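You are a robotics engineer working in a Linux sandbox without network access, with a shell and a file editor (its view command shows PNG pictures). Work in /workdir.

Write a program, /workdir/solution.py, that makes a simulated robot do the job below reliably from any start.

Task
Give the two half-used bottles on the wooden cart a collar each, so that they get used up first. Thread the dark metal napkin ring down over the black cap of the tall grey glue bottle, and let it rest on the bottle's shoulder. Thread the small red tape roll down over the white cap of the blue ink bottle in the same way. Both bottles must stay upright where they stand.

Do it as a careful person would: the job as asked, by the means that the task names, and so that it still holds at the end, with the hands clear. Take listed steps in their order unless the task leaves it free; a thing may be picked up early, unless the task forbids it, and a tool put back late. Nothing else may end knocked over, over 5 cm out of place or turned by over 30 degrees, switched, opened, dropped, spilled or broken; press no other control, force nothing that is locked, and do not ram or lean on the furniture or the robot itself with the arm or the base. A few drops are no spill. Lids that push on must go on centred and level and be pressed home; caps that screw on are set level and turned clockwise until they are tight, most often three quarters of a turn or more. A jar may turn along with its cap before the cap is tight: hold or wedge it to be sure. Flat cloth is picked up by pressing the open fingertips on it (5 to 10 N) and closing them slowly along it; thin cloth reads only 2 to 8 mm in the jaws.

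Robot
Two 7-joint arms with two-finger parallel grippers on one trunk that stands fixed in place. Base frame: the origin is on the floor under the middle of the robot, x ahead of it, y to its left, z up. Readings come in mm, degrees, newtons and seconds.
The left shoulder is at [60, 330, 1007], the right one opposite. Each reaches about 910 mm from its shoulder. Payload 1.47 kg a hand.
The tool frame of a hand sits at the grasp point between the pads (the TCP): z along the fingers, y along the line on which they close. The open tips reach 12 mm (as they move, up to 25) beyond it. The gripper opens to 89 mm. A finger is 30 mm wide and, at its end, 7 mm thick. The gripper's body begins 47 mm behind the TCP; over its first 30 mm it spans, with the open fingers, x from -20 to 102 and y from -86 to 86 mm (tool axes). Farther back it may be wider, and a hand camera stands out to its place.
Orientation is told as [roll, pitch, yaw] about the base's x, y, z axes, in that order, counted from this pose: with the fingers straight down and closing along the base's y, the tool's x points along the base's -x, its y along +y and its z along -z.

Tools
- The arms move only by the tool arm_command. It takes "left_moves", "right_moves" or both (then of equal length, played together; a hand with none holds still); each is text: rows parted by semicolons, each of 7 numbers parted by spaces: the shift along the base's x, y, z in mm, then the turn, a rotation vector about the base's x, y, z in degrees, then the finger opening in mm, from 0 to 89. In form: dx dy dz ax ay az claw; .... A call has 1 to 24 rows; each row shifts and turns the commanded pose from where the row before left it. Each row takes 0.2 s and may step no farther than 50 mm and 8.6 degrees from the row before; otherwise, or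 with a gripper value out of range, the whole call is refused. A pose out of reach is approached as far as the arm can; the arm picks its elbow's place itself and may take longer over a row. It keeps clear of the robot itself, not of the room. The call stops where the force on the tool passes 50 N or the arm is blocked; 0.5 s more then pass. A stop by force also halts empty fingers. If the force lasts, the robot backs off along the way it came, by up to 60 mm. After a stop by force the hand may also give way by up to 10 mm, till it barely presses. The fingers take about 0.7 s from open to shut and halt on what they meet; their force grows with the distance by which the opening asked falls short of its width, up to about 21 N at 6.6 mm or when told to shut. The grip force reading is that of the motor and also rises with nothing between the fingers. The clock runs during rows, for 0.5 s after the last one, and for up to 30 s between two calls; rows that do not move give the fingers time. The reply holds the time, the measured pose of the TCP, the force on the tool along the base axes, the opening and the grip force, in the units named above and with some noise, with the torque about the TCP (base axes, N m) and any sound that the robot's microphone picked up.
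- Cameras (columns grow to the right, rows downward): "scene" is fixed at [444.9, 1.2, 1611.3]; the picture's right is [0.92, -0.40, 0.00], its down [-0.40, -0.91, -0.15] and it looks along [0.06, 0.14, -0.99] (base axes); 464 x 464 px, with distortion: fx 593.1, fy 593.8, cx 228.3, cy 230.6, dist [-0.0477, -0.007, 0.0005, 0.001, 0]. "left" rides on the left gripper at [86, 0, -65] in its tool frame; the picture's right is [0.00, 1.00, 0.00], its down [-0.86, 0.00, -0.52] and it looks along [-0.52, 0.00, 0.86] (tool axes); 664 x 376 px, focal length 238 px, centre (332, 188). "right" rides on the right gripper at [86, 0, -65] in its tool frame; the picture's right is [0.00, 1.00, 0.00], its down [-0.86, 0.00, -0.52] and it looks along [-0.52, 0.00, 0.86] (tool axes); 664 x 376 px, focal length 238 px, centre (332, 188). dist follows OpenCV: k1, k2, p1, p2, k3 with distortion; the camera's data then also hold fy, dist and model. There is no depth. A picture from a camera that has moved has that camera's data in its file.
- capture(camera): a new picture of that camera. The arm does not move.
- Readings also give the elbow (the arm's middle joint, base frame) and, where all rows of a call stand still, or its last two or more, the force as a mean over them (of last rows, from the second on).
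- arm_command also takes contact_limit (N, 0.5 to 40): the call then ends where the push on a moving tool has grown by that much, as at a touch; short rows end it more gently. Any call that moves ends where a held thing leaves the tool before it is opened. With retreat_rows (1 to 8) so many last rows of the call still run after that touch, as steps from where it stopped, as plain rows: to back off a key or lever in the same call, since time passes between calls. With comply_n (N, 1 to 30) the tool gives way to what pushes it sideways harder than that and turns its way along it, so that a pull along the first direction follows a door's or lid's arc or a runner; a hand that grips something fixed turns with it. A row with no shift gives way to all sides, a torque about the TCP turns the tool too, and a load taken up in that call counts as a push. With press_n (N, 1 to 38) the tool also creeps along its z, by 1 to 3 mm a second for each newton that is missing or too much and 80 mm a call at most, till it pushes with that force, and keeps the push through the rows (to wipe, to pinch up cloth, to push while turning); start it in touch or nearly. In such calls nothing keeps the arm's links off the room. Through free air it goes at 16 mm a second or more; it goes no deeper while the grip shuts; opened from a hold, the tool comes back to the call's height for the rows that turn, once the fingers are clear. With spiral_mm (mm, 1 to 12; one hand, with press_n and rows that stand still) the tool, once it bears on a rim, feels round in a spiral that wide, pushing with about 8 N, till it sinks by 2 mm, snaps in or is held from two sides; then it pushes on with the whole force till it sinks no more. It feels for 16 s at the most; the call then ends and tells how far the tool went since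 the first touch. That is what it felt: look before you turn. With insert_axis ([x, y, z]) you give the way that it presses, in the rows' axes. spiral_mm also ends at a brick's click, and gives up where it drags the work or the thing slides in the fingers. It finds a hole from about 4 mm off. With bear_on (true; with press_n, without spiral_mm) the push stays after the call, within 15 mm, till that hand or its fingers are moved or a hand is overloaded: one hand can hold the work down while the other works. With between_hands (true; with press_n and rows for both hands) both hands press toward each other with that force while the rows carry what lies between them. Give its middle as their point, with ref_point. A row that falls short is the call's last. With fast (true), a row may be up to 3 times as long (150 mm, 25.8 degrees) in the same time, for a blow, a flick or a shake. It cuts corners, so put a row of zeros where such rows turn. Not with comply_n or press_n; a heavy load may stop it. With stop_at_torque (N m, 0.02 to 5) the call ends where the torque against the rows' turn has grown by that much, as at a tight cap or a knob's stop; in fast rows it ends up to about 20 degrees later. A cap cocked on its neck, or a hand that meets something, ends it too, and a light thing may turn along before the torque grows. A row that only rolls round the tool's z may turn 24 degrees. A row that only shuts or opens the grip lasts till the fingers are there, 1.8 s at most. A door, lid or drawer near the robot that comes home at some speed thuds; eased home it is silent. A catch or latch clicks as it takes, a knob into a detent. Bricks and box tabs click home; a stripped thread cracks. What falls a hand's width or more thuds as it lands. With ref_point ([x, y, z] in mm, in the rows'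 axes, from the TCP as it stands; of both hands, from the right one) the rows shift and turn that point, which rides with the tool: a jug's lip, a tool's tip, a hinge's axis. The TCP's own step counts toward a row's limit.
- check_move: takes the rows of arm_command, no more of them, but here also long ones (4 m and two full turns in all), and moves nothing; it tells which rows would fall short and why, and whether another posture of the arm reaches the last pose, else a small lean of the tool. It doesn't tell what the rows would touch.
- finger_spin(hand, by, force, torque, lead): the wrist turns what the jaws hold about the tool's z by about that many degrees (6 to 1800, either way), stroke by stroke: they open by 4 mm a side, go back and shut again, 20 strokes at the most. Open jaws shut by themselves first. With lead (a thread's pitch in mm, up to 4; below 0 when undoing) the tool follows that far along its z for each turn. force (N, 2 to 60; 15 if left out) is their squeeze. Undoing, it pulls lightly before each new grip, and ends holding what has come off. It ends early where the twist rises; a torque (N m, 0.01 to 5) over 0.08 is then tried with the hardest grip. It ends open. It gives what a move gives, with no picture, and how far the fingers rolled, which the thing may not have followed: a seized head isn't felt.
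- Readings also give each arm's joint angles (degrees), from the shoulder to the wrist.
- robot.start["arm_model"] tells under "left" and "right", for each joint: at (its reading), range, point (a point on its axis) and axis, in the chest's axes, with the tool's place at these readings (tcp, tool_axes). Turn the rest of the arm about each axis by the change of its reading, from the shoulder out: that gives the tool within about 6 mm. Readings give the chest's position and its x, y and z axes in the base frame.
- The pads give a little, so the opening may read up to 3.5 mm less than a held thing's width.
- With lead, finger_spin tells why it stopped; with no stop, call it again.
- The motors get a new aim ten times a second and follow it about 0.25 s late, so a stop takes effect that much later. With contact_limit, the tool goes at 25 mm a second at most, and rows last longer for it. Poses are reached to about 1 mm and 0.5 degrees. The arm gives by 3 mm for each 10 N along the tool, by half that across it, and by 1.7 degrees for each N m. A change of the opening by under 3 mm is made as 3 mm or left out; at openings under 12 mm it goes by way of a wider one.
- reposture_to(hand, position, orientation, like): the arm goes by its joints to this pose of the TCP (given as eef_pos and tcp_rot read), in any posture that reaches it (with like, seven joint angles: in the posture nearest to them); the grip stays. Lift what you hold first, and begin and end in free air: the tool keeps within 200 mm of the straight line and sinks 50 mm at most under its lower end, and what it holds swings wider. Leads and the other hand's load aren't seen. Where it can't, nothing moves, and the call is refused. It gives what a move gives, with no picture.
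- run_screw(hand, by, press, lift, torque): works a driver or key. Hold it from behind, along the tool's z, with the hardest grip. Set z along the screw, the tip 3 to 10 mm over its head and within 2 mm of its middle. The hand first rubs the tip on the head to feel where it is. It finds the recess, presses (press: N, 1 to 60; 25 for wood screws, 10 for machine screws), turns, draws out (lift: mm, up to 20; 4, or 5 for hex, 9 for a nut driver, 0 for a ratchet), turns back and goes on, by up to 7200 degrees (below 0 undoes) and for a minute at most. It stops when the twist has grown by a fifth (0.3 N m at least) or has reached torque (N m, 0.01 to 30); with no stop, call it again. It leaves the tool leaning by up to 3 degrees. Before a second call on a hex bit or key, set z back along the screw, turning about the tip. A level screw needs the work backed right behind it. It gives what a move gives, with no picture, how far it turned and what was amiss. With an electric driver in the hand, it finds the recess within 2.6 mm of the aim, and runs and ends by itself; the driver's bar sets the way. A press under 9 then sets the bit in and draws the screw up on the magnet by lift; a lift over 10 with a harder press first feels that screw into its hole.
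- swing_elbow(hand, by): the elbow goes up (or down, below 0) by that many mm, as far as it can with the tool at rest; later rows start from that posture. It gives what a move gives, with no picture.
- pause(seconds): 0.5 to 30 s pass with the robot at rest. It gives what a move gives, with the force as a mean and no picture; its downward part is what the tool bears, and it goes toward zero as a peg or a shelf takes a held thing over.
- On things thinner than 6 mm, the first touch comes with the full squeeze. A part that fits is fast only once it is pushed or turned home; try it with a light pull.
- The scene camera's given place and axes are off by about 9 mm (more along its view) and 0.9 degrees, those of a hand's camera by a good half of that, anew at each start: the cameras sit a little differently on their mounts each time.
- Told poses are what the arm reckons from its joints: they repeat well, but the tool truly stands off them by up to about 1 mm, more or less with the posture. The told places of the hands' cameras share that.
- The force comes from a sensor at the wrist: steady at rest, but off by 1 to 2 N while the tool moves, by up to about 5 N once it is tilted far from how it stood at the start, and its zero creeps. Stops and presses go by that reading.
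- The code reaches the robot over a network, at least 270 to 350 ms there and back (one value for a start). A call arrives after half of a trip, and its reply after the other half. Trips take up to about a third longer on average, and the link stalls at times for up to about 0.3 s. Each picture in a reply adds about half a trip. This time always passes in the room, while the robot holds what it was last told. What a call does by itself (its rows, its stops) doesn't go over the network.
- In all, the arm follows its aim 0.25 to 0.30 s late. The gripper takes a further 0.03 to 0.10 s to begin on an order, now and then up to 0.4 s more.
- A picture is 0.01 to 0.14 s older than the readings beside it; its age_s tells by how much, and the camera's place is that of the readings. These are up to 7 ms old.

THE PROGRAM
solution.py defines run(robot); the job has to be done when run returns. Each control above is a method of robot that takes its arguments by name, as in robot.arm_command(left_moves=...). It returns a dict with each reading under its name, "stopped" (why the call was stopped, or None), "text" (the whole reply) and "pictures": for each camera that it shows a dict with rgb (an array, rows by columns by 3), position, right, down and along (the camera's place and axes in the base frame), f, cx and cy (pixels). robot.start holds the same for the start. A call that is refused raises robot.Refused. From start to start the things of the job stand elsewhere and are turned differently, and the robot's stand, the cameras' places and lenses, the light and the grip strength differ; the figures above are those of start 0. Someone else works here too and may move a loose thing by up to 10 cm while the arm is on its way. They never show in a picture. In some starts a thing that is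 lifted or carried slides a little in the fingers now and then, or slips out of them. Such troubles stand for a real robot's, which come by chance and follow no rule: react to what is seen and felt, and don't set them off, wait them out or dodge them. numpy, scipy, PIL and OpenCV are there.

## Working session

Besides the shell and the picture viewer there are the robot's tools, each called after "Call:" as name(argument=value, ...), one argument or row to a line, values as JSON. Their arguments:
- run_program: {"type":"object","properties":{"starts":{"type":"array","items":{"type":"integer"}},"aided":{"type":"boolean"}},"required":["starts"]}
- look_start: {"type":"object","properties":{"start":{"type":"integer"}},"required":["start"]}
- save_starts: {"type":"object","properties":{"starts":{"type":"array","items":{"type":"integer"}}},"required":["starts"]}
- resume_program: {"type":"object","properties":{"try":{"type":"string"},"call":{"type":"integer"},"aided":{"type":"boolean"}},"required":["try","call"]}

Start 0 reads:
time_s: 0.0
left_eef_pos: [390.4, 248.0, 1060.6]
left_tcp_rot: [0.0, -0.1, 0.0]
left_ft_force: [0.0, 0.0, 0.0]
left_moment: [0.0, 0.0, 0.0]
left_finger_gap: 88.8
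left_grip_force: 0.0
left_joint angles: [81.5, -46.1, -45.6, 125.1, -31.1, 90.7, -134.3]
left_elbow: [70.0, 518.8, 1237.0]
right_eef_pos: [447.2, -118.1, 1005.6]
right_tcp_rot: [0.0, 0.0, -0.1]
right_ft_force: [0.0, 0.0, 0.0]
right_moment: [0.0, 0.0, 0.0]
right_finger_gap: 88.8
right_grip_force: 0.1
right_joint angles: [35.4, -6.7, -6.4, 117.9, -0.8, 68.8, -150.7]
right_elbow: [77.9, -325.1, 1304.1]
chest position: [-0.0, 0.0, 1007.0]
chest axes: [[1.0, -0.0004, 0.0], [0.0004, 1.0, 0.0], [0.0, 0.0, 1.0]]
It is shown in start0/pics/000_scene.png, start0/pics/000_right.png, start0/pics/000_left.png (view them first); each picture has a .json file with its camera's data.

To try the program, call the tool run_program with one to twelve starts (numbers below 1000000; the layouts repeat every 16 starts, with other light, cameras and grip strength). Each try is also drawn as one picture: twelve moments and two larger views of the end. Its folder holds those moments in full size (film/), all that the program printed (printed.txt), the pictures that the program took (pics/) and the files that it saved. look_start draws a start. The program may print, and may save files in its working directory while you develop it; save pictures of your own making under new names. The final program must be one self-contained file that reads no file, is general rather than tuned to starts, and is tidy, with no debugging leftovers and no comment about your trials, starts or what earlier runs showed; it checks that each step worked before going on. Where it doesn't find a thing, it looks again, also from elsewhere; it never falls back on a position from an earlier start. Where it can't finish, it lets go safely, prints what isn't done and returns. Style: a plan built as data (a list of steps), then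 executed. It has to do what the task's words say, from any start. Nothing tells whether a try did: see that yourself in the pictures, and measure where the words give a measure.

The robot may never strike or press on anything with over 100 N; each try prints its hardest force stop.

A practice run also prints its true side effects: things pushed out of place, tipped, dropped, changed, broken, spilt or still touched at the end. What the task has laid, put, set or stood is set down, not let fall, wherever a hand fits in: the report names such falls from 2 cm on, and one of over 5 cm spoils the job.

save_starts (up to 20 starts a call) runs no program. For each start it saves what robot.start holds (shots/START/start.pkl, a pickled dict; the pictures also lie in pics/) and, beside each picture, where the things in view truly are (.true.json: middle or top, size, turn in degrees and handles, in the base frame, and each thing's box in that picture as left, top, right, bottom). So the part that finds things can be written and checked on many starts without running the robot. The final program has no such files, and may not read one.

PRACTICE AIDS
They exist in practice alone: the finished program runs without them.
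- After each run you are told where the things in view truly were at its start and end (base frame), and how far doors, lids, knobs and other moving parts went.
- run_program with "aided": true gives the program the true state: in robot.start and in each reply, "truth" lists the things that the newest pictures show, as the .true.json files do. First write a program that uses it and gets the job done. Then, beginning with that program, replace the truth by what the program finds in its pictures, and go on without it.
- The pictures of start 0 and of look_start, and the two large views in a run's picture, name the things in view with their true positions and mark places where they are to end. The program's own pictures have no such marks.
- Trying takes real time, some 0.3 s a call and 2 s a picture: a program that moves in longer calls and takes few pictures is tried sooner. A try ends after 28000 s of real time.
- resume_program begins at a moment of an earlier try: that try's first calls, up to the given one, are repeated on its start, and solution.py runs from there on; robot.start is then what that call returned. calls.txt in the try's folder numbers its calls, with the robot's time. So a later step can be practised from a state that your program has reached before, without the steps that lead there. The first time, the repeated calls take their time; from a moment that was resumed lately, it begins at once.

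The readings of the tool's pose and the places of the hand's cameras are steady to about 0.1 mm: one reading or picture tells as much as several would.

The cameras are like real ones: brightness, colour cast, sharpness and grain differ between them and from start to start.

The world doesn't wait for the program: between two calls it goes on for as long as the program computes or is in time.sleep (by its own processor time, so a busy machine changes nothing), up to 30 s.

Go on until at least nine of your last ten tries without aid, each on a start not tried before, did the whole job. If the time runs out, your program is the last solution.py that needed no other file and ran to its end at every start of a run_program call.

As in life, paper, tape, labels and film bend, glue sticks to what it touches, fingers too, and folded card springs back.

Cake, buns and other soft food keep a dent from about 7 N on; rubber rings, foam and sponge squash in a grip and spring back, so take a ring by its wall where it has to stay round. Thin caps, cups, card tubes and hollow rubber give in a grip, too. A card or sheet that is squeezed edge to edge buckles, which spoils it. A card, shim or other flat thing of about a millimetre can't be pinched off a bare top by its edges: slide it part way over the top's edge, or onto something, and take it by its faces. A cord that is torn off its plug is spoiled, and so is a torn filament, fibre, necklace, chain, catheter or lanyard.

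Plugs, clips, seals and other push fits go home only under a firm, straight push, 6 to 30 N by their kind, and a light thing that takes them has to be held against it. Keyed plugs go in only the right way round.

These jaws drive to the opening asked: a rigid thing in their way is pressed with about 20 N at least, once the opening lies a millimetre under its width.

```bash
cd /workdir; ls -laR . | head -50; cat start0/pics/*.json; nproc; free -g; python3 -c "import cv2,scipy,numpy;print(cv2.__version__,scipy.__version__,numpy.__version__)"
```

```text
.:
total 16
drwxr-xr-x  4 agent agent 4096 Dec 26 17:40 .
drwxr-xr-x 22 root  root  4096 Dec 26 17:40 ..
drwxr-xr-x  2 agent agent 4096 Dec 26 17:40 pics
drwxr-xr-x  3 agent agent 4096 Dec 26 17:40 start0

./pics:
total 8
drwxr-xr-x 2 agent agent 4096 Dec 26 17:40 .
drwxr-xr-x 4 agent agent 4096 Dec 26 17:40 ..

./start0:
total 12
drwxr-xr-x 3 agent agent 4096 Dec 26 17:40 .
drwxr-xr-x 4 agent agent 4096 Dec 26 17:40 ..
drwxr-xr-x 2 agent agent 4096 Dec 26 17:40 pics

./start0/pics:
total 1080
drwxr-xr-x 2 agent agent   4096 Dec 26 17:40 .
drwxr-xr-x 3 agent agent   4096 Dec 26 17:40 ..
-rw-r--r-- 1 agent agent    191 Jan  1  1970 000_left.json
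-rw-r--r-- 1 agent agent 393923 Jan  1  1970 000_left.png
-rw-r--r-- 1 agent agent    195 Jan  1  1970 000_right.json
-rw-r--r-- 1 agent agent 370720 Jan  1  1970 000_right.png
-rw-r--r-- 1 agent agent    271 Jan  1  1970 000_scene.json
-rw-r--r-- 1 agent agent 312526 Jan  1  1970 000_scene.png
{"position": [304.2, 247.7, 1126.2], "right": [0.0014, 1.0, 0.0015], "down": [0.8553, -0.002, 0.5181], "along": [0.5181, 0.0006, -0.8553], "f": 237.5, "cx": 332.0, "cy": 188.0, "age_s": 0.02}{"position": [360.7, -118.4, 1069.8], "right": [0.0023, 1.0, 0.0013], "down": [0.8564, -0.0026, 0.5162], "along": [0.5162, -0.0001, -0.8564], "f": 237.5, "cx": 332.0, "cy": 188.0, "age_s": 0.034}{"position": [444.9, 1.2, 1611.3], "right": [0.9161, -0.4009, 0.0], "down": [-0.3961, -0.9053, -0.1535], "along": [0.0615, 0.1406, -0.9881], "f": 593.1, "cx": 228.3, "cy": 230.6, "fy": 593.8, "dist": [-0.0477, -0.007, 0.0005, 0.001, 0], "model": "radial", "age_s": 0.039}2
               total        used        free      shared  buff/cache   available
Mem:               3           0           3           0           0           3
Swap:              0           0           0
4.12.0 1.16.1 2.3.5
```

View /workdir/start0/pics/000_scene.png

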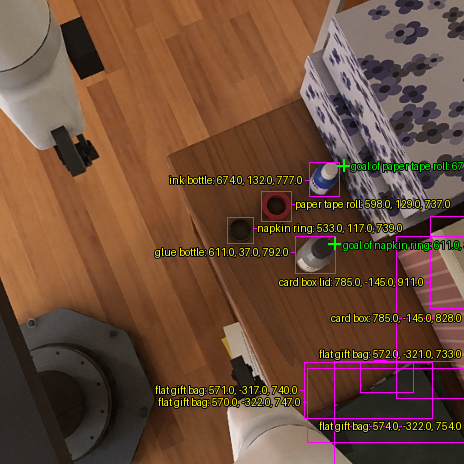

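View /workdir/start0/pics/000_right.png

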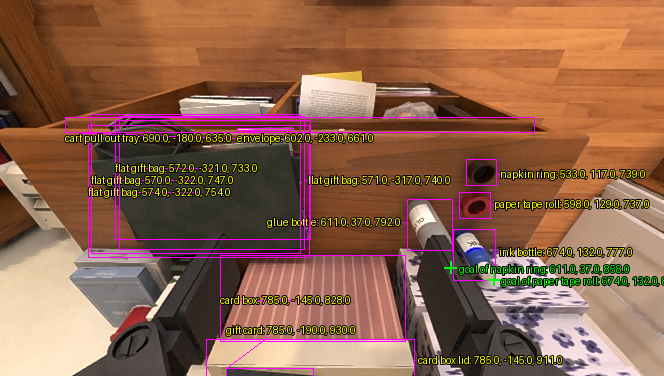

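View /workdir/start0/pics/000_left.png

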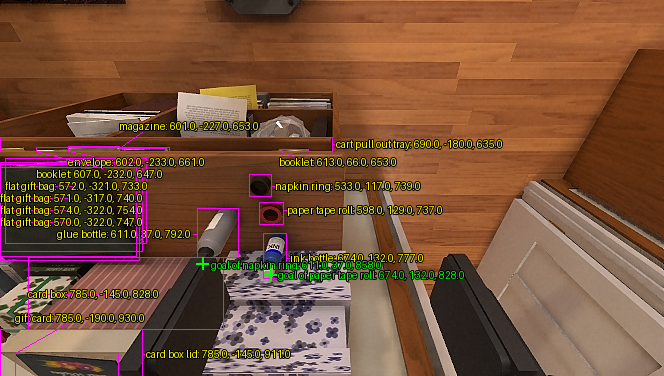

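Call:
save_starts(
  starts=[0,1,2,3,4,5,6,7,8,9,10,11,12,13,14,15],
)

```text
shots/0: start.pkl, pics/000_scene.true.json, pics/000_right.true.json, pics/000_left.true.json
shots/1: start.pkl, pics/000_scene.true.json, pics/000_right.true.json, pics/000_left.true.json
shots/2: start.pkl, pics/000_scene.true.json, pics/000_right.true.json, pics/000_left.true.json
shots/3: start.pkl, pics/000_scene.true.json, pics/000_right.true.json, pics/000_left.true.json
shots/4: start.pkl, pics/000_scene.true.json, pics/000_right.true.json, pics/000_left.true.json
shots/5: start.pkl, pics/000_scene.true.json, pics/000_right.true.json, pics/000_left.true.json
shots/6: start.pkl, pics/000_scene.true.json, pics/000_right.true.json, pics/000_left.true.json
shots/7: start.pkl, pics/000_scene.true.json, pics/000_right.true.json, pics/000_left.true.json
shots/8: start.pkl, pics/000_scene.true.json, pics/000_right.true.json, pics/000_left.true.json
shots/9: start.pkl, pics/000_scene.true.json, pics/000_right.true.json, pics/000_left.true.json
shots/10: start.pkl, pics/000_scene.true.json, pics/000_right.true.json, pics/000_left.true.json
shots/11: start.pkl, pics/000_scene.true.json, pics/000_right.true.json, pics/000_left.true.json
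shots/12: start.pkl, pics/000_scene.true.json, pics/000_right.true.json, pics/000_left.true.json
shots/13: start.pkl, pics/000_scene.true.json, pics/000_right.true.json, pics/000_left.true.json
shots/14: start.pkl, pics/000_scene.true.json, pics/000_right.true.json, pics/000_left.true.json
shots/15: start.pkl, pics/000_scene.true.json, pics/000_right.true.json, pics/000_left.true.json
```

```bash
cd /workdir; ls -R shots/0; cat shots/0/pics/000_scene.true.json; python3 -c "
import pickle
d=pickle.load(open('shots/0/start.pkl','rb'))
for k,v in d.items():
    if k=='pictures':
        for c,p in v.items(): print(c,{a:(b if a!='rgb' else b.shape) for a,b in p.items()})
    else: print(k,repr(v))
"
```

```text
shots/0:
pics
start.pkl

shots/0/pics:
000_left.json
000_left.png
000_left.true.json
000_right.json
000_right.png
000_right.true.json
000_scene.json
000_scene.png
000_scene.true.json
{"time_s": 0.0, "things": [{"name": "napkin ring", "centre": [533.0, 117.0, 739.0], "size": [36.0, 34.0, 18.0], "yaw": -58.0, "tilt": 0, "foot_top_z": [730.0, 748.0], "box": [227, 217, 253, 243]}, {"name": "glue bottle", "centre": [611.0, 37.0, 792.0], "size": [42.0, 40.0, 125.0], "yaw": -18.0, "tilt": 0, "foot_top_z": [730.0, 855.0], "box": [295, 236, 335, 273]}, {"name": "paper tape roll", "centre": [598.0, 129.0, 737.0], "size": [44.0, 44.0, 15.0], "yaw": -105.0, "tilt": 0, "foot_top_z": [730.0, 745.0], "box": [261, 191, 291, 221]}, {"name": "ink bottle", "centre": [674.0, 132.0, 777.0], "size": [34.0, 32.0, 95.0], "yaw": -91.0, "tilt": 0, "foot_top_z": [730.0, 825.0], "box": [309, 162, 339, 196]}, {"name": "card box lid", "centre": [785.0, -145.0, 911.0], "size": [280.0, 110.0, 35.0], "yaw": -90.0, "tilt": 0, "foot_top_z": [894.0, 929.0], "box": [430, 216, 468, 308]}, {"name": "gift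 card", "centre": [785.0, -190.0, 930.0], "size": [150.0, 80.0, 3.0], "yaw": -100.0, "tilt": 0, "foot_top_z": [929.0, 932.0]}, {"name": "flat gift bag", "centre": [574.0, -322.0, 754.0], "size": [300.0, 247.0, 8.0], "yaw": -84.0, "tilt": 0, "foot_top_z": [750.0, 759.0], "box": [334, 361, 468, 471]}, {"name": "flat gift bag", "centre": [570.0, -322.0, 747.0], "size": [300.0, 247.0, 8.0], "yaw": -95.0, "tilt": 0, "foot_top_z": [743.0, 752.0], "box": [307, 368, 466, 442]}, {"name": "flat gift bag", "centre": [571.0, -317.0, 740.0], "size": [300.0, 247.0, 8.0], "yaw": -92.0, "tilt": 0, "foot_top_z": [736.0, 745.0], "box": [304, 362, 432, 418]}, {"name": "flat gift bag", "centre": [572.0, -321.0, 733.0], "size": [300.0, 247.0, 8.0], "yaw": -84.0, "tilt": 0, "foot_top_z": [729.0, 738.0], "box": [360, 361, 413, 392]}, {"name": "card box", "centre": [785.0, -145.0, 828.0], "size": [272.0, 102.0, 196.0], "yaw": -90.0, "tilt": 0, "foot_top_z": [730.0, 926.0], "box": [396, 236, 468, 398]}, {"name": "envelope", "centre": [602.0, -233.0, 661.0], "size": [225.0, 100.0, 3.0], "yaw": -178.0, "tilt": 0, "foot_top_z": [660.0, 663.0]}, {"name": "magazine", "centre": [601.0, -227.0, 653.0], "size": [200.0, 265.0, 6.0], "yaw": -177.0, "tilt": 0, "foot_top_z": [650.0, 656.0]}, {"name": "booklet", "centre": [607.0, -232.0, 647.0], "size": [216.0, 279.0, 5.0], "yaw": -178.0, "tilt": 0, "foot_top_z": [645.0, 650.0]}, {"name": "booklet", "centre": [613.0, 66.0, 653.0], "size": [216.0, 279.0, 4.0], "yaw": -177.0, "tilt": 0, "foot_top_z": [651.0, 655.0]}, {"name": "cart pull out tray", "centre": [690.0, -180.0, 635.0], "handles": [[480.0, -180.0, 635.0]], "moves": "slides", "axis": [-1.0, 0.0, 0.0], "now": 0.0, "shut_open": [0.0, 260.0]}]}stopped None
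text 'time_s: 0.0\nleft_eef_pos: [390.4, 248.0, 1060.6]\nleft_tcp_rot: [0.0, -0.1, 0.0]\nleft_ft_force: [0.0, 0.0, 0.0]\nleft_moment: [0.0, 0.0, 0.0]\nleft_finger_gap: 88.8\nleft_grip_force: 0.0\nleft_joint angles: [81.5, -46.1, -45.6, 125.1, -31.1, 90.7, -134.3]\nleft_elbow: [70.0, 518.8, 1237.0]\nright_eef_pos: [447.2, -118.1, 1005.6]\nright_tcp_rot: [0.0, 0.0, -0.1]\nright_ft_force: [0.0, 0.0, 0.0]\nright_moment: [0.0, 0.0, 0.0]\nright_finger_gap: 88.8\nright_grip_force: 0.1\nright_joint angles: [35.4, -6.7, -6.4, 117.9, -0.8, 68.8, -150.7]\nright_elbow: [77.9, -325.1, 1304.1]\nchest position: [-0.0, 0.0, 1007.0]\nchest axes: [[1.0, -0.0004, 0.0], [0.0004, 1.0, 0.0], [0.0, 0.0, 1.0]]'
time_s 0.0
left_eef_pos [390.4, 248.0, 1060.6]
left_tcp_rot [0.0, -0.1, 0.0]
left_ft_force [0.0, 0.0, 0.0]
left_moment [0.0, 0.0, 0.0]
left_finger_gap 88.8
left_grip_force 0.0
left_joint angles [81.5, -46.1, -45.6, 125.1, -31.1, 90.7, -134.3]
left_elbow [70.0, 518.8, 1237.0]
right_eef_pos [447.2, -118.1, 1005.6]
right_tcp_rot [0.0, 0.0, -0.1]
right_ft_force [0.0, 0.0, 0.0]
right_moment [0.0, 0.0, 0.0]
right_finger_gap 88.8
right_grip_force 0.1
right_joint angles [35.4, -6.7, -6.4, 117.9, -0.8, 68.8, -150.7]
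right_elbow [77.9, -325.1, 1304.1]
chest position [-0.0, 0.0, 1007.0]
chest axes [[1.0, -0.0004, 0.0], [0.0004, 1.0, 0.0], [0.0, 0.0, 1.0]]
scene {'position': array([4.4490e+02, 1.2000e+00, 1.6113e+03]), 'right': array([ 0.9161, -0.4009,  0.    ]), 'down': array([-0.3961, -0.9053, -0.1535]), 'along': array([ 0.0615,  0.1406, -0.9881]), 'f': 593.1, 'cx': 228.3, 'cy': 230.6, 'fy': 593.8, 'dist': array([-0.0477, -0.007 ,  0.0005,  0.001 ,  0.    ]), 'model': 'radial', 'age_s': 0.039, 'rgb': (464, 464, 3)}
right {'position': array([ 360.7, -118.4, 1069.8]), 'right': array([0.0023, 1.    , 0.0013]), 'down': array([ 0.8564, -0.0026,  0.5162]), 'along': array([ 5.162e-01, -1.000e-04, -8.564e-01]), 'f': 237.5, 'cx': 332.0, 'cy': 188.0, 'age_s': 0.034, 'rgb': (376, 664, 3)}
left {'position': array([ 304.2,  247.7, 1126.2]), 'right': array([0.0014, 1.    , 0.0015]), 'down': array([ 0.8553, -0.002 ,  0.5181]), 'along': array([ 5.181e-01,  6.000e-04, -8.553e-01]), 'f': 237.5, 'cx': 332.0, 'cy': 188.0, 'age_s': 0.02, 'rgb': (376, 664, 3)}
arm_model {'left': {'at': [81.53, -46.08, -45.65, 125.1, -31.1, 90.7, -134.26], 'range': [[-175.0, 175.0], [-116.0, 118.0], [-175.0, 175.0], [-3.0, 181.0], [-175.0, 175.0], [-95.0, 178.0], [-175.0, 175.0]], 'point': [[60.0, 330.0, 0.0], [60.0, 330.0, 0.0], [28.9, 538.7, 203.2], [69.8, 519.1, 229.7], [336.9, 302.4, 300.6], [336.9, 302.4, 300.6], [390.1, 248.0, 203.6]], 'axis': [[0.0, 0.0, -1.0], [0.9891, 0.1474, 0.0], [0.1061, -0.7124, -0.6937], [0.6184, 0.5936, -0.515], [-0.6981, 0.7159, -0.0131], [0.7159, 0.6982, 0.0017], [-0.0018, -0.0006, 1.0]], 'slides': [False, False, False, False, False, False, False], 'tcp': [390.4, 248.1, 53.8], 'tool_axes': [[-1.0, -0.0004, -0.0018], [-0.0004, 1.0, 0.0006], [0.0018, 0.0006, -1.0]]}, 'right': {'at': [35.38,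 -6.68, -6.39, 117.87, -0.77, 68.8, -150.65], 'range': [[-175.0, 175.0], [-116.0, 118.0], [-175.0, 175.0], [-3.0, 181.0], [-175.0, 175.0], [-95.0, 178.0], [-175.0, 175.0]], 'point': [[60.0, -330.0, 0.0], [60.0, -330.0, 0.0], [32.2, -349.7, 291.0], [77.8, -324.5, 297.1], [381.2, -155.3, 245.3], [381.2, -155.3, 245.3], [447.4, -118.1, 148.3]], 'axis': [[0.0, 0.0, 1.0], [-0.5791, 0.8153, 0.0], [-0.0949, -0.0674, 0.9932], [-0.4853, 0.8742, 0.013], [0.8127, 0.4565, -0.362], [-0.4896, 0.8719, 0.0005], [-0.0006, 0.0002, -1.0]], 'slides': [False, False, False, False, False, False, False], 'tcp': [447.3, -118.1, -1.5], 'tool_axes': [[-1.0, 0.0006, 0.0006], [0.0006, 1.0, 0.0002], [-0.0006, 0.0002, -1.0]]}}
```

```bash
cd /workdir; cat > summ.py <<'E'
import pickle,json,sys,glob,os
ids=sorted(int(os.path.basename(p)) for p in glob.glob('shots/*'))
for s in ids:
    d=pickle.load(open(f'shots/{s}/start.pkl','rb'))
    T={}
    seen={}
    for c in ['scene','left','right']:
        for t in json.load(open(f'shots/{s}/pics/000_{c}.true.json'))['things']:
            T[t['name']]=t
            if 'box' in t: seen.setdefault(t['name'],[]).append(c[0])
    print(s,'L',d['left_eef_pos'],d['left_tcp_rot'],'R',d['right_eef_pos'],d['right_tcp_rot'],'cam',d['pictures']['scene']['position'],d['pictures']['scene']['f'],d['pictures']['left']['f'],d['pictures']['scene']['rgb'].shape,d['pictures']['left']['rgb'].shape)
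    for n in ['napkin ring','glue bottle','paper tape roll','ink bottle','card box']:
        t=T.get(n)
        if t: print('    ',n,t['centre'],t['size'],t['yaw'],t['foot_top_z'],seen.get(n))
    print('    others',[k for k in T if k not in ['napkin ring','glue bottle','paper tape roll','ink bottle','card box']])
E
python3 summ.py
python3 -c "
from PIL import Image
W=Image.new('RGB',(464*4,464*4))
for s in range(16):
    import pickle
    d=pickle.load(open(f'shots/{s}/start.pkl','rb'))
    W.paste(Image.fromarray(d['pictures']['scene']['rgb']),((s%4)*464,(s//4)*464))
W.save('m_scene.png')
"
```

```text
0 L [390.4, 248.0, 1060.6] [0.0, -0.1, 0.0] R [447.2, -118.1, 1005.6] [0.0, 0.0, -0.1] cam [4.4490e+02 1.2000e+00 1.6113e+03] 593.1 237.5 (464, 464, 3) (376, 664, 3)
     napkin ring [533.0, 117.0, 739.0] [36.0, 34.0, 18.0] -58.0 [730.0, 748.0] ['s', 'l', 'r']
     glue bottle [611.0, 37.0, 792.0] [42.0, 40.0, 125.0] -18.0 [730.0, 855.0] ['s', 'l', 'r']
     paper tape roll [598.0, 129.0, 737.0] [44.0, 44.0, 15.0] -105.0 [730.0, 745.0] ['s', 'l', 'r']
     ink bottle [674.0, 132.0, 777.0] [34.0, 32.0, 95.0] -91.0 [730.0, 825.0] ['s', 'l', 'r']
     card box [785.0, -145.0, 828.0] [272.0, 102.0, 196.0] -90.0 [730.0, 926.0] ['s', 'l', 'r']
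    others ['card box lid', 'gift card', 'flat gift bag', 'envelope', 'magazine', 'booklet', 'cart pull out tray']
1 L [411.8, 210.8, 1019.9] [0.0, 0.0, 0.0] R [441.3, -216.2, 1001.0] [0.0, -0.1, -0.1] cam [ 740.2   42.4 1640. ] 494.0 237.5 (464, 464, 3) (376, 664, 3)
     napkin ring [734.0, -104.0, 739.0] [36.0, 34.0, 18.0] 120.0 [730.0, 748.0] ['s', 'l', 'r']
     glue bottle [669.0, 71.0, 792.0] [42.0, 40.0, 125.0] -85.0 [730.0, 855.0] ['s', 'l', 'r']
     paper tape roll [703.0, 147.0, 737.0] [44.0, 44.0, 15.0] -160.0 [730.0, 745.0] ['s', 'l', 'r']
     ink bottle [651.0, -88.0, 777.0] [34.0, 32.0, 95.0] -175.0 [730.0, 825.0] ['s', 'l', 'r']
    others ['flat gift bag', 'envelope', 'magazine', 'booklet']
2 L [457.5, 257.0, 999.1] [0.0, 0.0, -0.1] R [448.6, -117.1, 1027.6] [0.0, -0.1, -0.2] cam [ 508.1  119.  1644.5] 541.8 237.5 (464, 464, 3) (376, 664, 3)
     napkin ring [704.0, 111.0, 739.0] [36.0, 34.0, 18.0] 111.0 [730.0, 748.0] ['s', 'l', 'r']
     glue bottle [670.0, -58.0, 792.0] [42.0, 40.0, 125.0] -71.0 [730.0, 855.0] ['s', 'l', 'r']
     paper tape roll [556.0, 98.0, 737.0] [44.0, 44.0, 15.0] -9.0 [730.0, 745.0] ['s', 'l', 'r']
     ink bottle [568.0, 12.0, 777.0] [34.0, 32.0, 95.0] -27.0 [730.0, 825.0] ['s', 'l', 'r']
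     card box [835.0, -145.0, 828.0] [272.0, 102.0, 196.0] -90.0 [730.0, 926.0] ['s', 'l', 'r']
    others ['flat gift bag', 'card box lid', 'gift card', 'small keepsake box lid', 'envelope', 'magazine', 'small keepsake box', 'booklet']
3 L [459.0, 185.0, 996.7] [0.0, 0.0, 0.1] R [357.8, -159.8, 1103.1] [0.0, 0.0, 0.0] cam [ 501.8  -93.  1681.4] 569.0 237.5 (464, 464, 3) (376, 664, 3)
     napkin ring [664.0, -109.0, 739.0] [36.0, 34.0, 18.0] 9.0 [730.0, 748.0] ['s', 'l', 'r']
     glue bottle [723.0, 48.0, 792.0] [42.0, 40.0, 125.0] -49.0 [730.0, 855.0] ['s', 'l', 'r']
     paper tape roll [717.0, 186.0, 737.0] [44.0, 44.0, 15.0] -168.0 [730.0, 745.0] ['s', 'l', 'r']
     ink bottle [723.0, -163.0, 777.0] [34.0, 32.0, 95.0] -98.0 [730.0, 825.0] ['s', 'l', 'r']
    others []
4 L [422.2, 190.8, 1043.0] [0.0, -0.1, 0.0] R [437.6, -150.6, 1026.0] [0.0, 0.0, 0.0] cam [ 549.9   97.6 1643.9] 431.4 237.5 (464, 464, 3) (376, 664, 3)
     napkin ring [594.0, 86.0, 739.0] [36.0, 34.0, 18.0] 28.0 [730.0, 748.0] ['s', 'l', 'r']
     glue bottle [532.0, 161.0, 792.0] [42.0, 40.0, 125.0] 107.0 [730.0, 855.0] ['s', 'l', 'r']
     paper tape roll [516.0, -30.0, 737.0] [44.0, 44.0, 15.0] -4.0 [730.0, 745.0] ['s', 'l', 'r']
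     ink bottle [670.0, -130.0, 777.0] [34.0, 32.0, 95.0] -130.0 [730.0, 825.0] ['s', 'l', 'r']
     card box [785.0, -195.0, 828.0] [272.0, 102.0, 196.0] -90.0 [730.0, 926.0] ['s', 'l', 'r']
    others ['card box lid', 'gift card', 'flat gift bag', 'small keepsake box lid', 'envelope', 'booklet', 'small keepsake box', 'keepsake box lid']
5 L [425.7, 182.3, 1053.6] [0.0, 0.0, 0.0] R [354.6, -601.1, 1084.1] [0.0, 0.0, 0.0] cam [ 822.1 -361.4 1765.8] 353.5 237.5 (464, 464, 3) (376, 664, 3)
     napkin ring [746.0, -139.0, 739.0] [36.0, 34.0, 18.0] -118.0 [730.0, 748.0] ['s', 'l', 'r']
     glue bottle [701.0, 70.0, 792.0] [42.0, 40.0, 125.0] 75.0 [730.0, 855.0] ['s', 'l', 'r']
     paper tape roll [708.0, -38.0, 737.0] [44.0, 44.0, 15.0] -3.0 [730.0, 745.0] ['s', 'l', 'r']
     ink bottle [561.0, 124.0, 777.0] [34.0, 32.0, 95.0] 54.0 [730.0, 825.0] ['s', 'l']
    others []
6 L [394.5, 242.2, 1091.4] [0.0, 0.0, 0.0] R [442.9, -135.0, 1013.8] [0.1, 0.0, -0.1] cam [ 698.8  314.  1600.2] 493.6 237.5 (464, 464, 3) (376, 664, 3)
     napkin ring [680.0, 42.0, 739.0] [36.0, 34.0, 18.0] -146.0 [730.0, 748.0] ['s', 'l']
     glue bottle [607.0, -4.0, 792.0] [42.0, 40.0, 125.0] 103.0 [730.0, 855.0] ['s', 'l', 'r']
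     paper tape roll [621.0, 234.0, 737.0] [44.0, 44.0, 15.0] -59.0 [730.0, 745.0] ['s', 'l', 'r']
     ink bottle [743.0, -35.0, 777.0] [34.0, 32.0, 95.0] 29.0 [730.0, 825.0] ['s', 'r']
     card box [835.0, -145.0, 828.0] [272.0, 102.0, 196.0] -90.0 [730.0, 926.0] ['s', 'l', 'r']
    others ['flat gift bag', 'card box lid', 'gift card', 'envelope', 'magazine', 'booklet']
7 L [436.5, 153.8, 1025.5] [0.0, 0.0, 0.0] R [361.9, -150.8, 1082.3] [0.1, -0.1, -0.2] cam [ 327.7  -83.6 1603.4] 488.9 237.5 (464, 464, 3) (376, 664, 3)
     napkin ring [555.0, -94.0, 739.0] [36.0, 34.0, 18.0] -106.0 [730.0, 748.0] ['s', 'l', 'r']
     glue bottle [658.0, 84.0, 792.0] [42.0, 40.0, 125.0] 106.0 [730.0, 855.0] ['s', 'l', 'r']
     paper tape roll [554.0, 120.0, 737.0] [44.0, 44.0, 15.0] -84.0 [730.0, 745.0] ['s', 'l', 'r']
     ink bottle [730.0, -64.0, 777.0] [34.0, 32.0, 95.0] -67.0 [730.0, 825.0] ['s', 'l', 'r']
    others ['small keepsake box lid', 'booklet']
8 L [404.9, 223.8, 1038.0] [0.0, 0.0, -0.1] R [442.3, -137.1, 1007.0] [0.0, 0.0, 0.0] cam [ 466.6  240.6 1625.5] 472.9 237.5 (464, 464, 3) (376, 664, 3)
     napkin ring [654.0, -142.0, 739.0] [36.0, 34.0, 18.0] -21.0 [730.0, 748.0] ['s', 'l', 'r']
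     glue bottle [547.0, 41.0, 792.0] [42.0, 40.0, 125.0] -178.0 [730.0, 855.0] ['s', 'l', 'r']
     paper tape roll [612.0, 42.0, 737.0] [44.0, 44.0, 15.0] 143.0 [730.0, 745.0] ['s', 'l', 'r']
     ink bottle [694.0, 189.0, 777.0] [34.0, 32.0, 95.0] 21.0 [730.0, 825.0] ['s', 'l', 'r']
     card box [835.0, -195.0, 828.0] [272.0, 102.0, 196.0] -90.0 [730.0, 926.0] ['s', 'l', 'r']
    others ['flat gift bag', 'card box lid', 'gift card', 'envelope', 'magazine', 'booklet']
9 L [347.4, 181.6, 1102.3] [0.0, 0.1, 0.0] R [446.4, -122.8, 1016.0] [0.1, -0.1, 0.0] cam [ 643.9   36.3 1693.5] 377.9 237.5 (464, 464, 3) (376, 664, 3)
     napkin ring [742.0, 38.0, 739.0] [36.0, 34.0, 18.0] -15.0 [730.0, 748.0] ['s', 'l', 'r']
     glue bottle [755.0, 163.0, 792.0] [42.0, 40.0, 125.0] 145.0 [730.0, 855.0] ['s', 'l', 'r']
     paper tape roll [610.0, 180.0, 737.0] [44.0, 44.0, 15.0] 170.0 [730.0, 745.0] ['s', 'l', 'r']
     ink bottle [776.0, -177.0, 777.0] [34.0, 32.0, 95.0] 179.0 [730.0, 825.0] ['s', 'r']
    others ['flat gift bag']
10 L [408.8, 218.1, 1062.4] [-0.1, -0.2, 0.0] R [440.2, -143.8, 1066.8] [0.0, -0.1, -0.1] cam [ 558.3   -6.9 1672.4] 547.6 237.5 (464, 464, 3) (376, 664, 3)
     napkin ring [624.0, 14.0, 739.0] [36.0, 34.0, 18.0] 9.0 [730.0, 748.0] ['s', 'l', 'r']
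     glue bottle [520.0, 129.0, 792.0] [42.0, 40.0, 125.0] 114.0 [730.0, 855.0] ['s', 'l', 'r']
     paper tape roll [590.0, 234.0, 737.0] [44.0, 44.0, 15.0] 112.0 [730.0, 745.0] ['s', 'l', 'r']
     ink bottle [505.0, 15.0, 777.0] [34.0, 32.0, 95.0] 130.0 [730.0, 825.0] ['s', 'l', 'r']
     card box [785.0, -145.0, 828.0] [272.0, 102.0, 196.0] -90.0 [730.0, 926.0] ['s', 'l', 'r']
    others ['gift card', 'card box lid', 'flat gift bag', 'small keepsake box lid', 'envelope']
11 L [428.4, 175.3, 1000.0] [0.1, 0.0, -0.1] R [368.2, -133.5, 1094.5] [0.0, 0.0, 0.0] cam [ 729.9 -192.9 1589.4] 501.4 237.5 (464, 464, 3) (376, 664, 3)
     napkin ring [729.0, -58.0, 739.0] [36.0, 34.0, 18.0] 87.0 [730.0, 748.0] ['s', 'r']
     glue bottle [650.0, 142.0, 792.0] [42.0, 40.0, 125.0] 9.0 [730.0, 855.0] ['s', 'l', 'r']
     paper tape roll [561.0, 6.0, 737.0] [44.0, 44.0, 15.0] -33.0 [730.0, 745.0] ['s', 'l', 'r']
     ink bottle [625.0, -4.0, 777.0] [34.0, 32.0, 95.0] 169.0 [730.0, 825.0] ['s', 'l', 'r']
    others ['booklet']
12 L [405.3, 223.0, 1071.1] [0.0, 0.0, 0.0] R [421.2, -191.4, 1052.9] [0.0, -0.1, -0.1] cam [ 761.9  -41.2 1977.3] 593.1 237.5 (464, 464, 3) (376, 664, 3)
     napkin ring [658.0, -128.0, 739.0] [36.0, 34.0, 18.0] -13.0 [730.0, 748.0] ['s', 'l', 'r']
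     glue bottle [508.0, -81.0, 792.0] [42.0, 40.0, 125.0] 118.0 [730.0, 855.0] ['s', 'l', 'r']
     paper tape roll [511.0, 178.0, 737.0] [44.0, 44.0, 15.0] -147.0 [730.0, 745.0] ['s', 'l', 'r']
     ink bottle [493.0, 51.0, 777.0] [34.0, 32.0, 95.0] -122.0 [730.0, 825.0] ['s', 'l', 'r']
     card box [785.0, -195.0, 828.0] [272.0, 102.0, 196.0] -90.0 [730.0, 926.0] ['l', 'r']
    others ['gift card', 'card box lid', 'flat gift bag', 'envelope', 'magazine', 'small keepsake box lid']
13 L [383.3, 79.1, 1093.2] [0.0, 0.0, -0.1] R [538.7, -259.0, 1001.3] [0.0, -0.1, -0.1] cam [ 343.2 -198.5 1603.5] 574.7 237.5 (464, 464, 3) (376, 664, 3)
     napkin ring [585.0, -160.0, 739.0] [36.0, 34.0, 18.0] 78.0 [730.0, 748.0] ['s', 'l', 'r']
     glue bottle [661.0, -169.0, 792.0] [42.0, 40.0, 125.0] 27.0 [730.0, 855.0] ['s', 'l', 'r']
     paper tape roll [572.0, -9.0, 737.0] [44.0, 44.0, 15.0] 87.0 [730.0, 745.0] ['s', 'l', 'r']
     ink bottle [665.0, -6.0, 777.0] [34.0, 32.0, 95.0] -111.0 [730.0, 825.0] ['s', 'l', 'r']
     card box [835.0, -195.0, 828.0] [272.0, 102.0, 196.0] -90.0 [730.0, 926.0] ['s', 'l', 'r']
    others ['flat gift bag', 'gift card', 'card box lid', 'envelope', 'magazine', 'booklet', 'paper bouquet']
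14 L [403.5, 227.0, 1091.1] [0.0, 0.0, -0.1] R [418.9, -197.1, 1010.4] [0.0, 0.0, 0.0] cam [ 759.4  135.  1645.6] 506.2 237.5 (464, 464, 3) (376, 664, 3)
     napkin ring [671.0, -24.0, 739.0] [36.0, 34.0, 18.0] -141.0 [730.0, 748.0] ['s', 'l', 'r']
     glue bottle [741.0, -96.0, 792.0] [42.0, 40.0, 125.0] -26.0 [730.0, 855.0] ['s', 'l', 'r']
     paper tape roll [622.0, 57.0, 737.0] [44.0, 44.0, 15.0] -65.0 [730.0, 745.0] ['s', 'l', 'r']
     ink bottle [711.0, 190.0, 777.0] [34.0, 32.0, 95.0] 134.0 [730.0, 825.0] ['s', 'l', 'r']
    others ['flat gift bag']
15 L [371.8, 123.4, 1087.5] [0.0, 0.0, -0.1] R [424.0, -271.3, 1041.1] [-0.2, 0.0, -0.1] cam [ 488.7  -17.8 1639. ] 500.0 237.5 (464, 464, 3) (376, 664, 3)
     napkin ring [617.0, -159.0, 739.0] [36.0, 34.0, 18.0] 145.0 [730.0, 748.0] ['s', 'l', 'r']
     glue bottle [629.0, -88.0, 792.0] [42.0, 40.0, 125.0] 0.0 [730.0, 855.0] ['s', 'l', 'r']
     paper tape roll [643.0, -13.0, 737.0] [44.0, 44.0, 15.0] 89.0 [730.0, 745.0] ['s', 'l', 'r']
     ink bottle [527.0, 25.0, 777.0] [34.0, 32.0, 95.0] 3.0 [730.0, 825.0] ['s', 'l', 'r']
     card box [785.0, -195.0, 828.0] [272.0, 102.0, 196.0] -90.0 [730.0, 926.0] ['s', 'l', 'r']
    others ['flat gift bag', 'gift card', 'card box lid', 'envelope', 'magazine', 'booklet']
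```

View /workdir/m_scene.png

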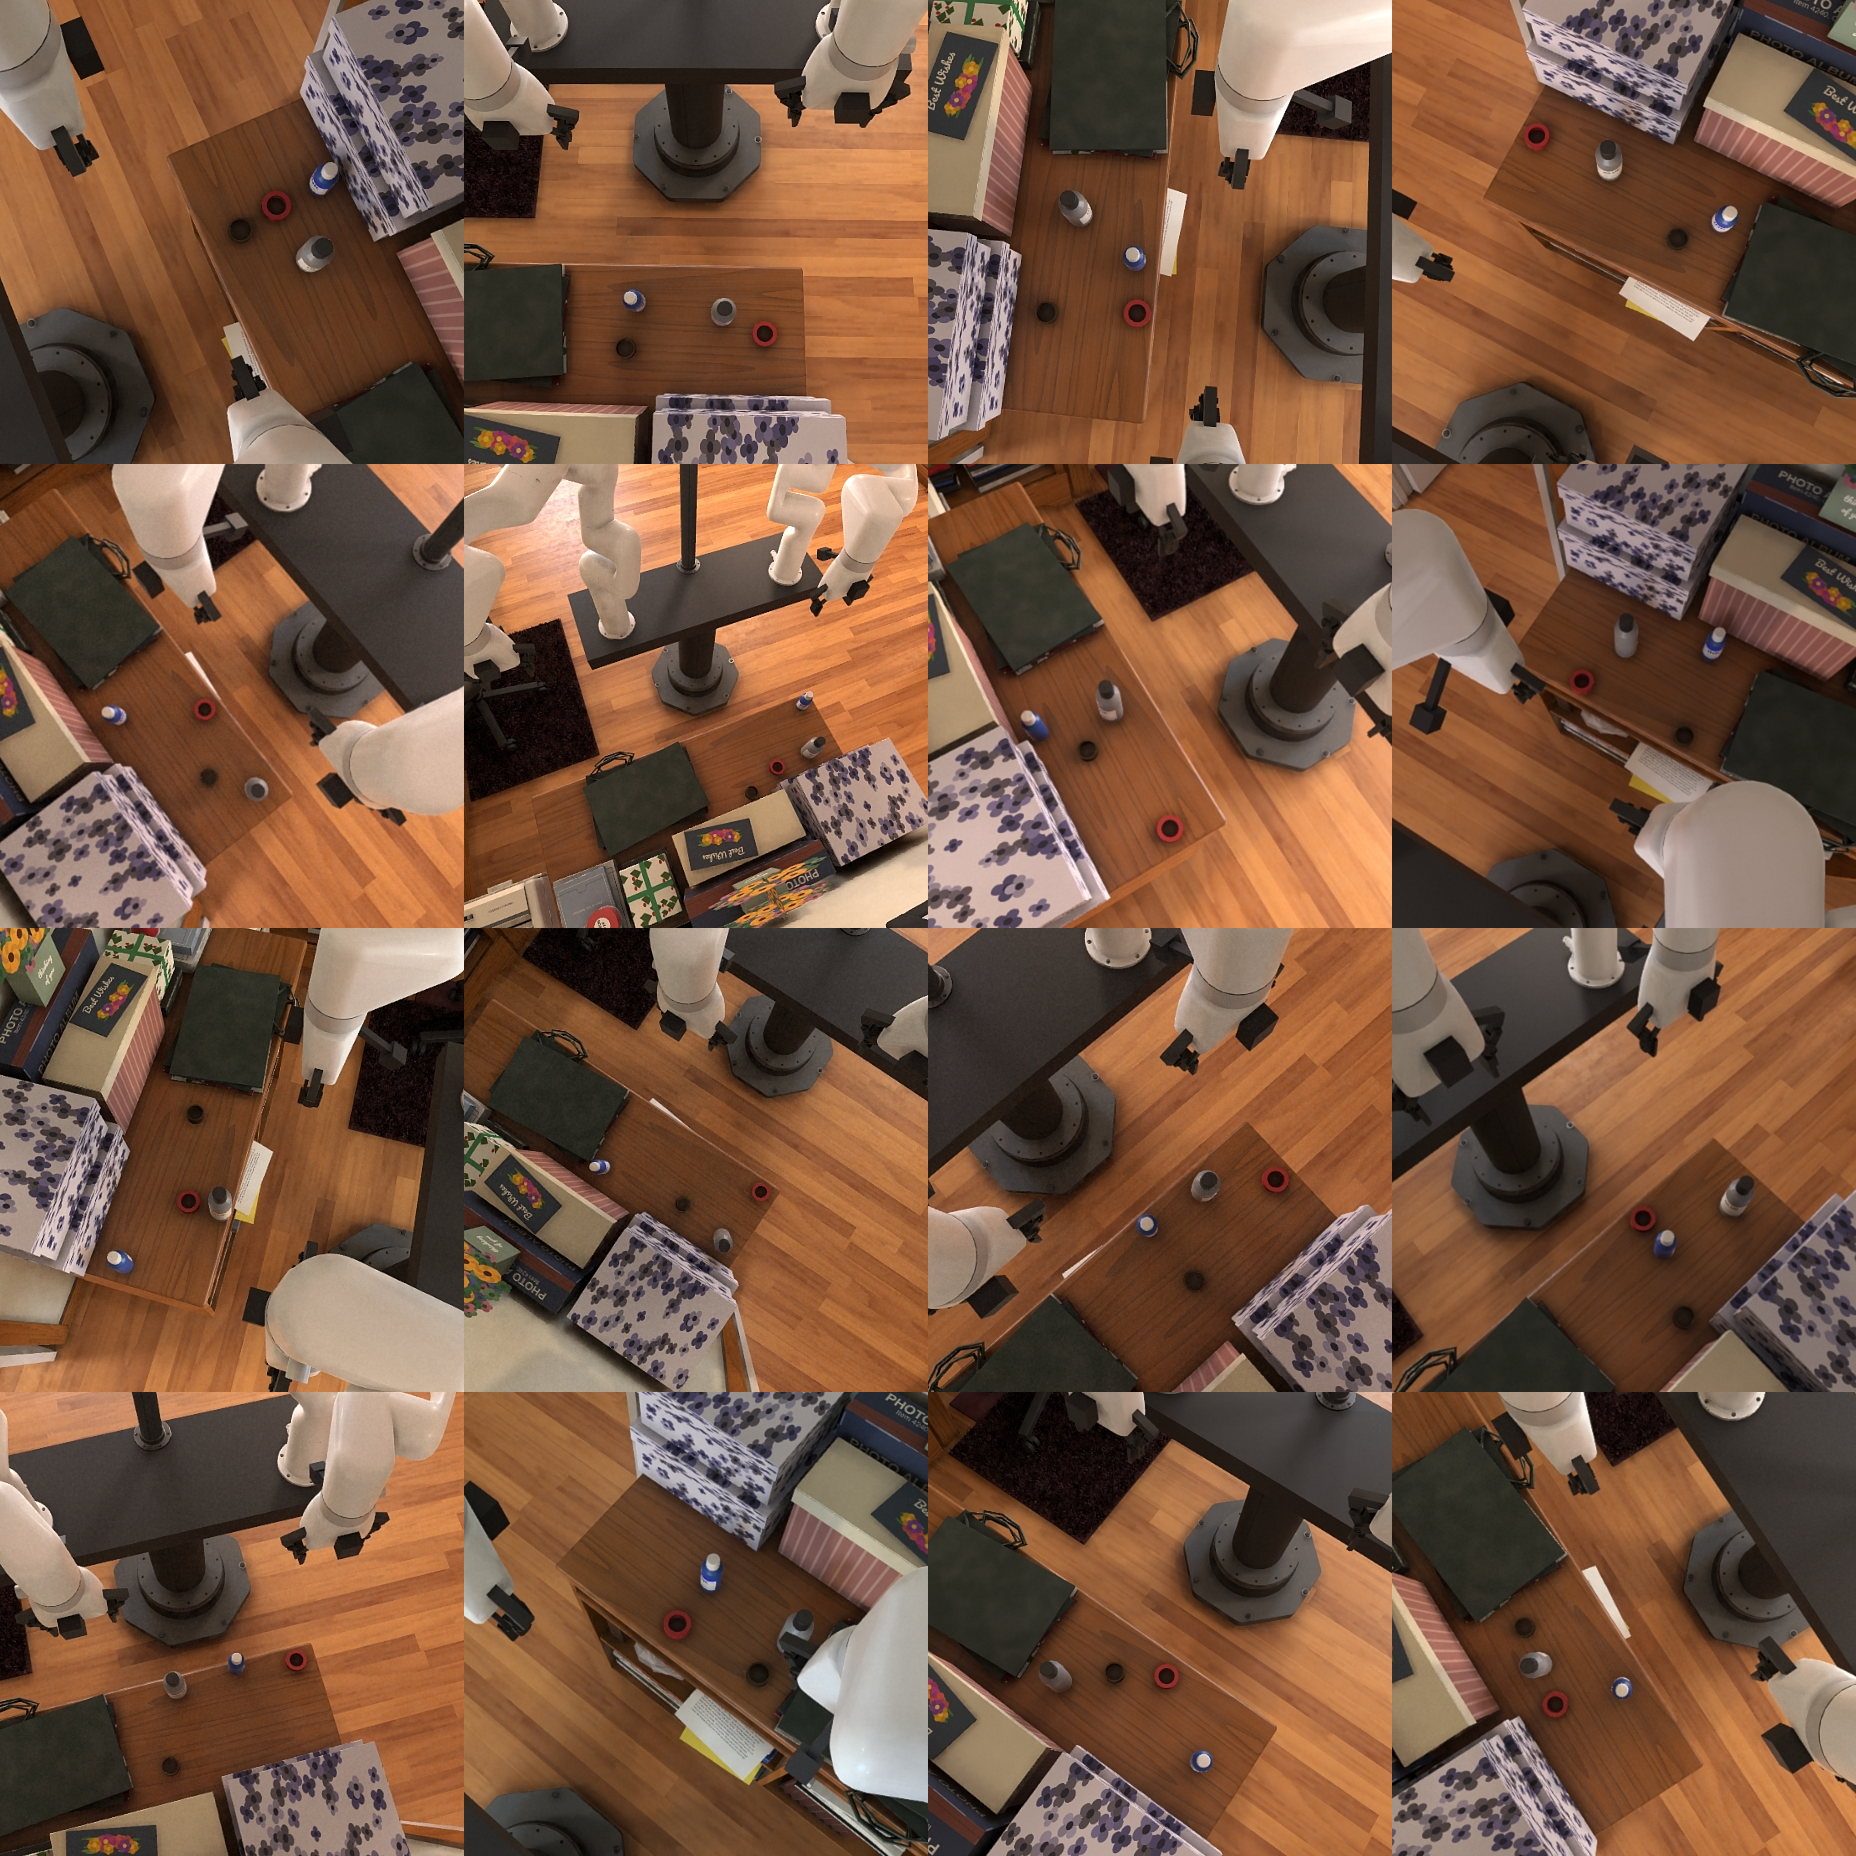

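```bash
cd /workdir; python3 -c "
from PIL import Image
import pickle
W=Image.new('RGB',(664*3,376*4))
for i,s in enumerate([0,3,5,9,12,13]):
    d=pickle.load(open(f'shots/{s}/start.pkl','rb'))
    W.paste(Image.fromarray(d['pictures']['left']['rgb']),((i%3)*664,(i//3)*752))
    W.paste(Image.fromarray(d['pictures']['right']['rgb']),((i%3)*664,(i//3)*752+376))
W.save('m_hand.png')
"
```

```text
(no output)
```

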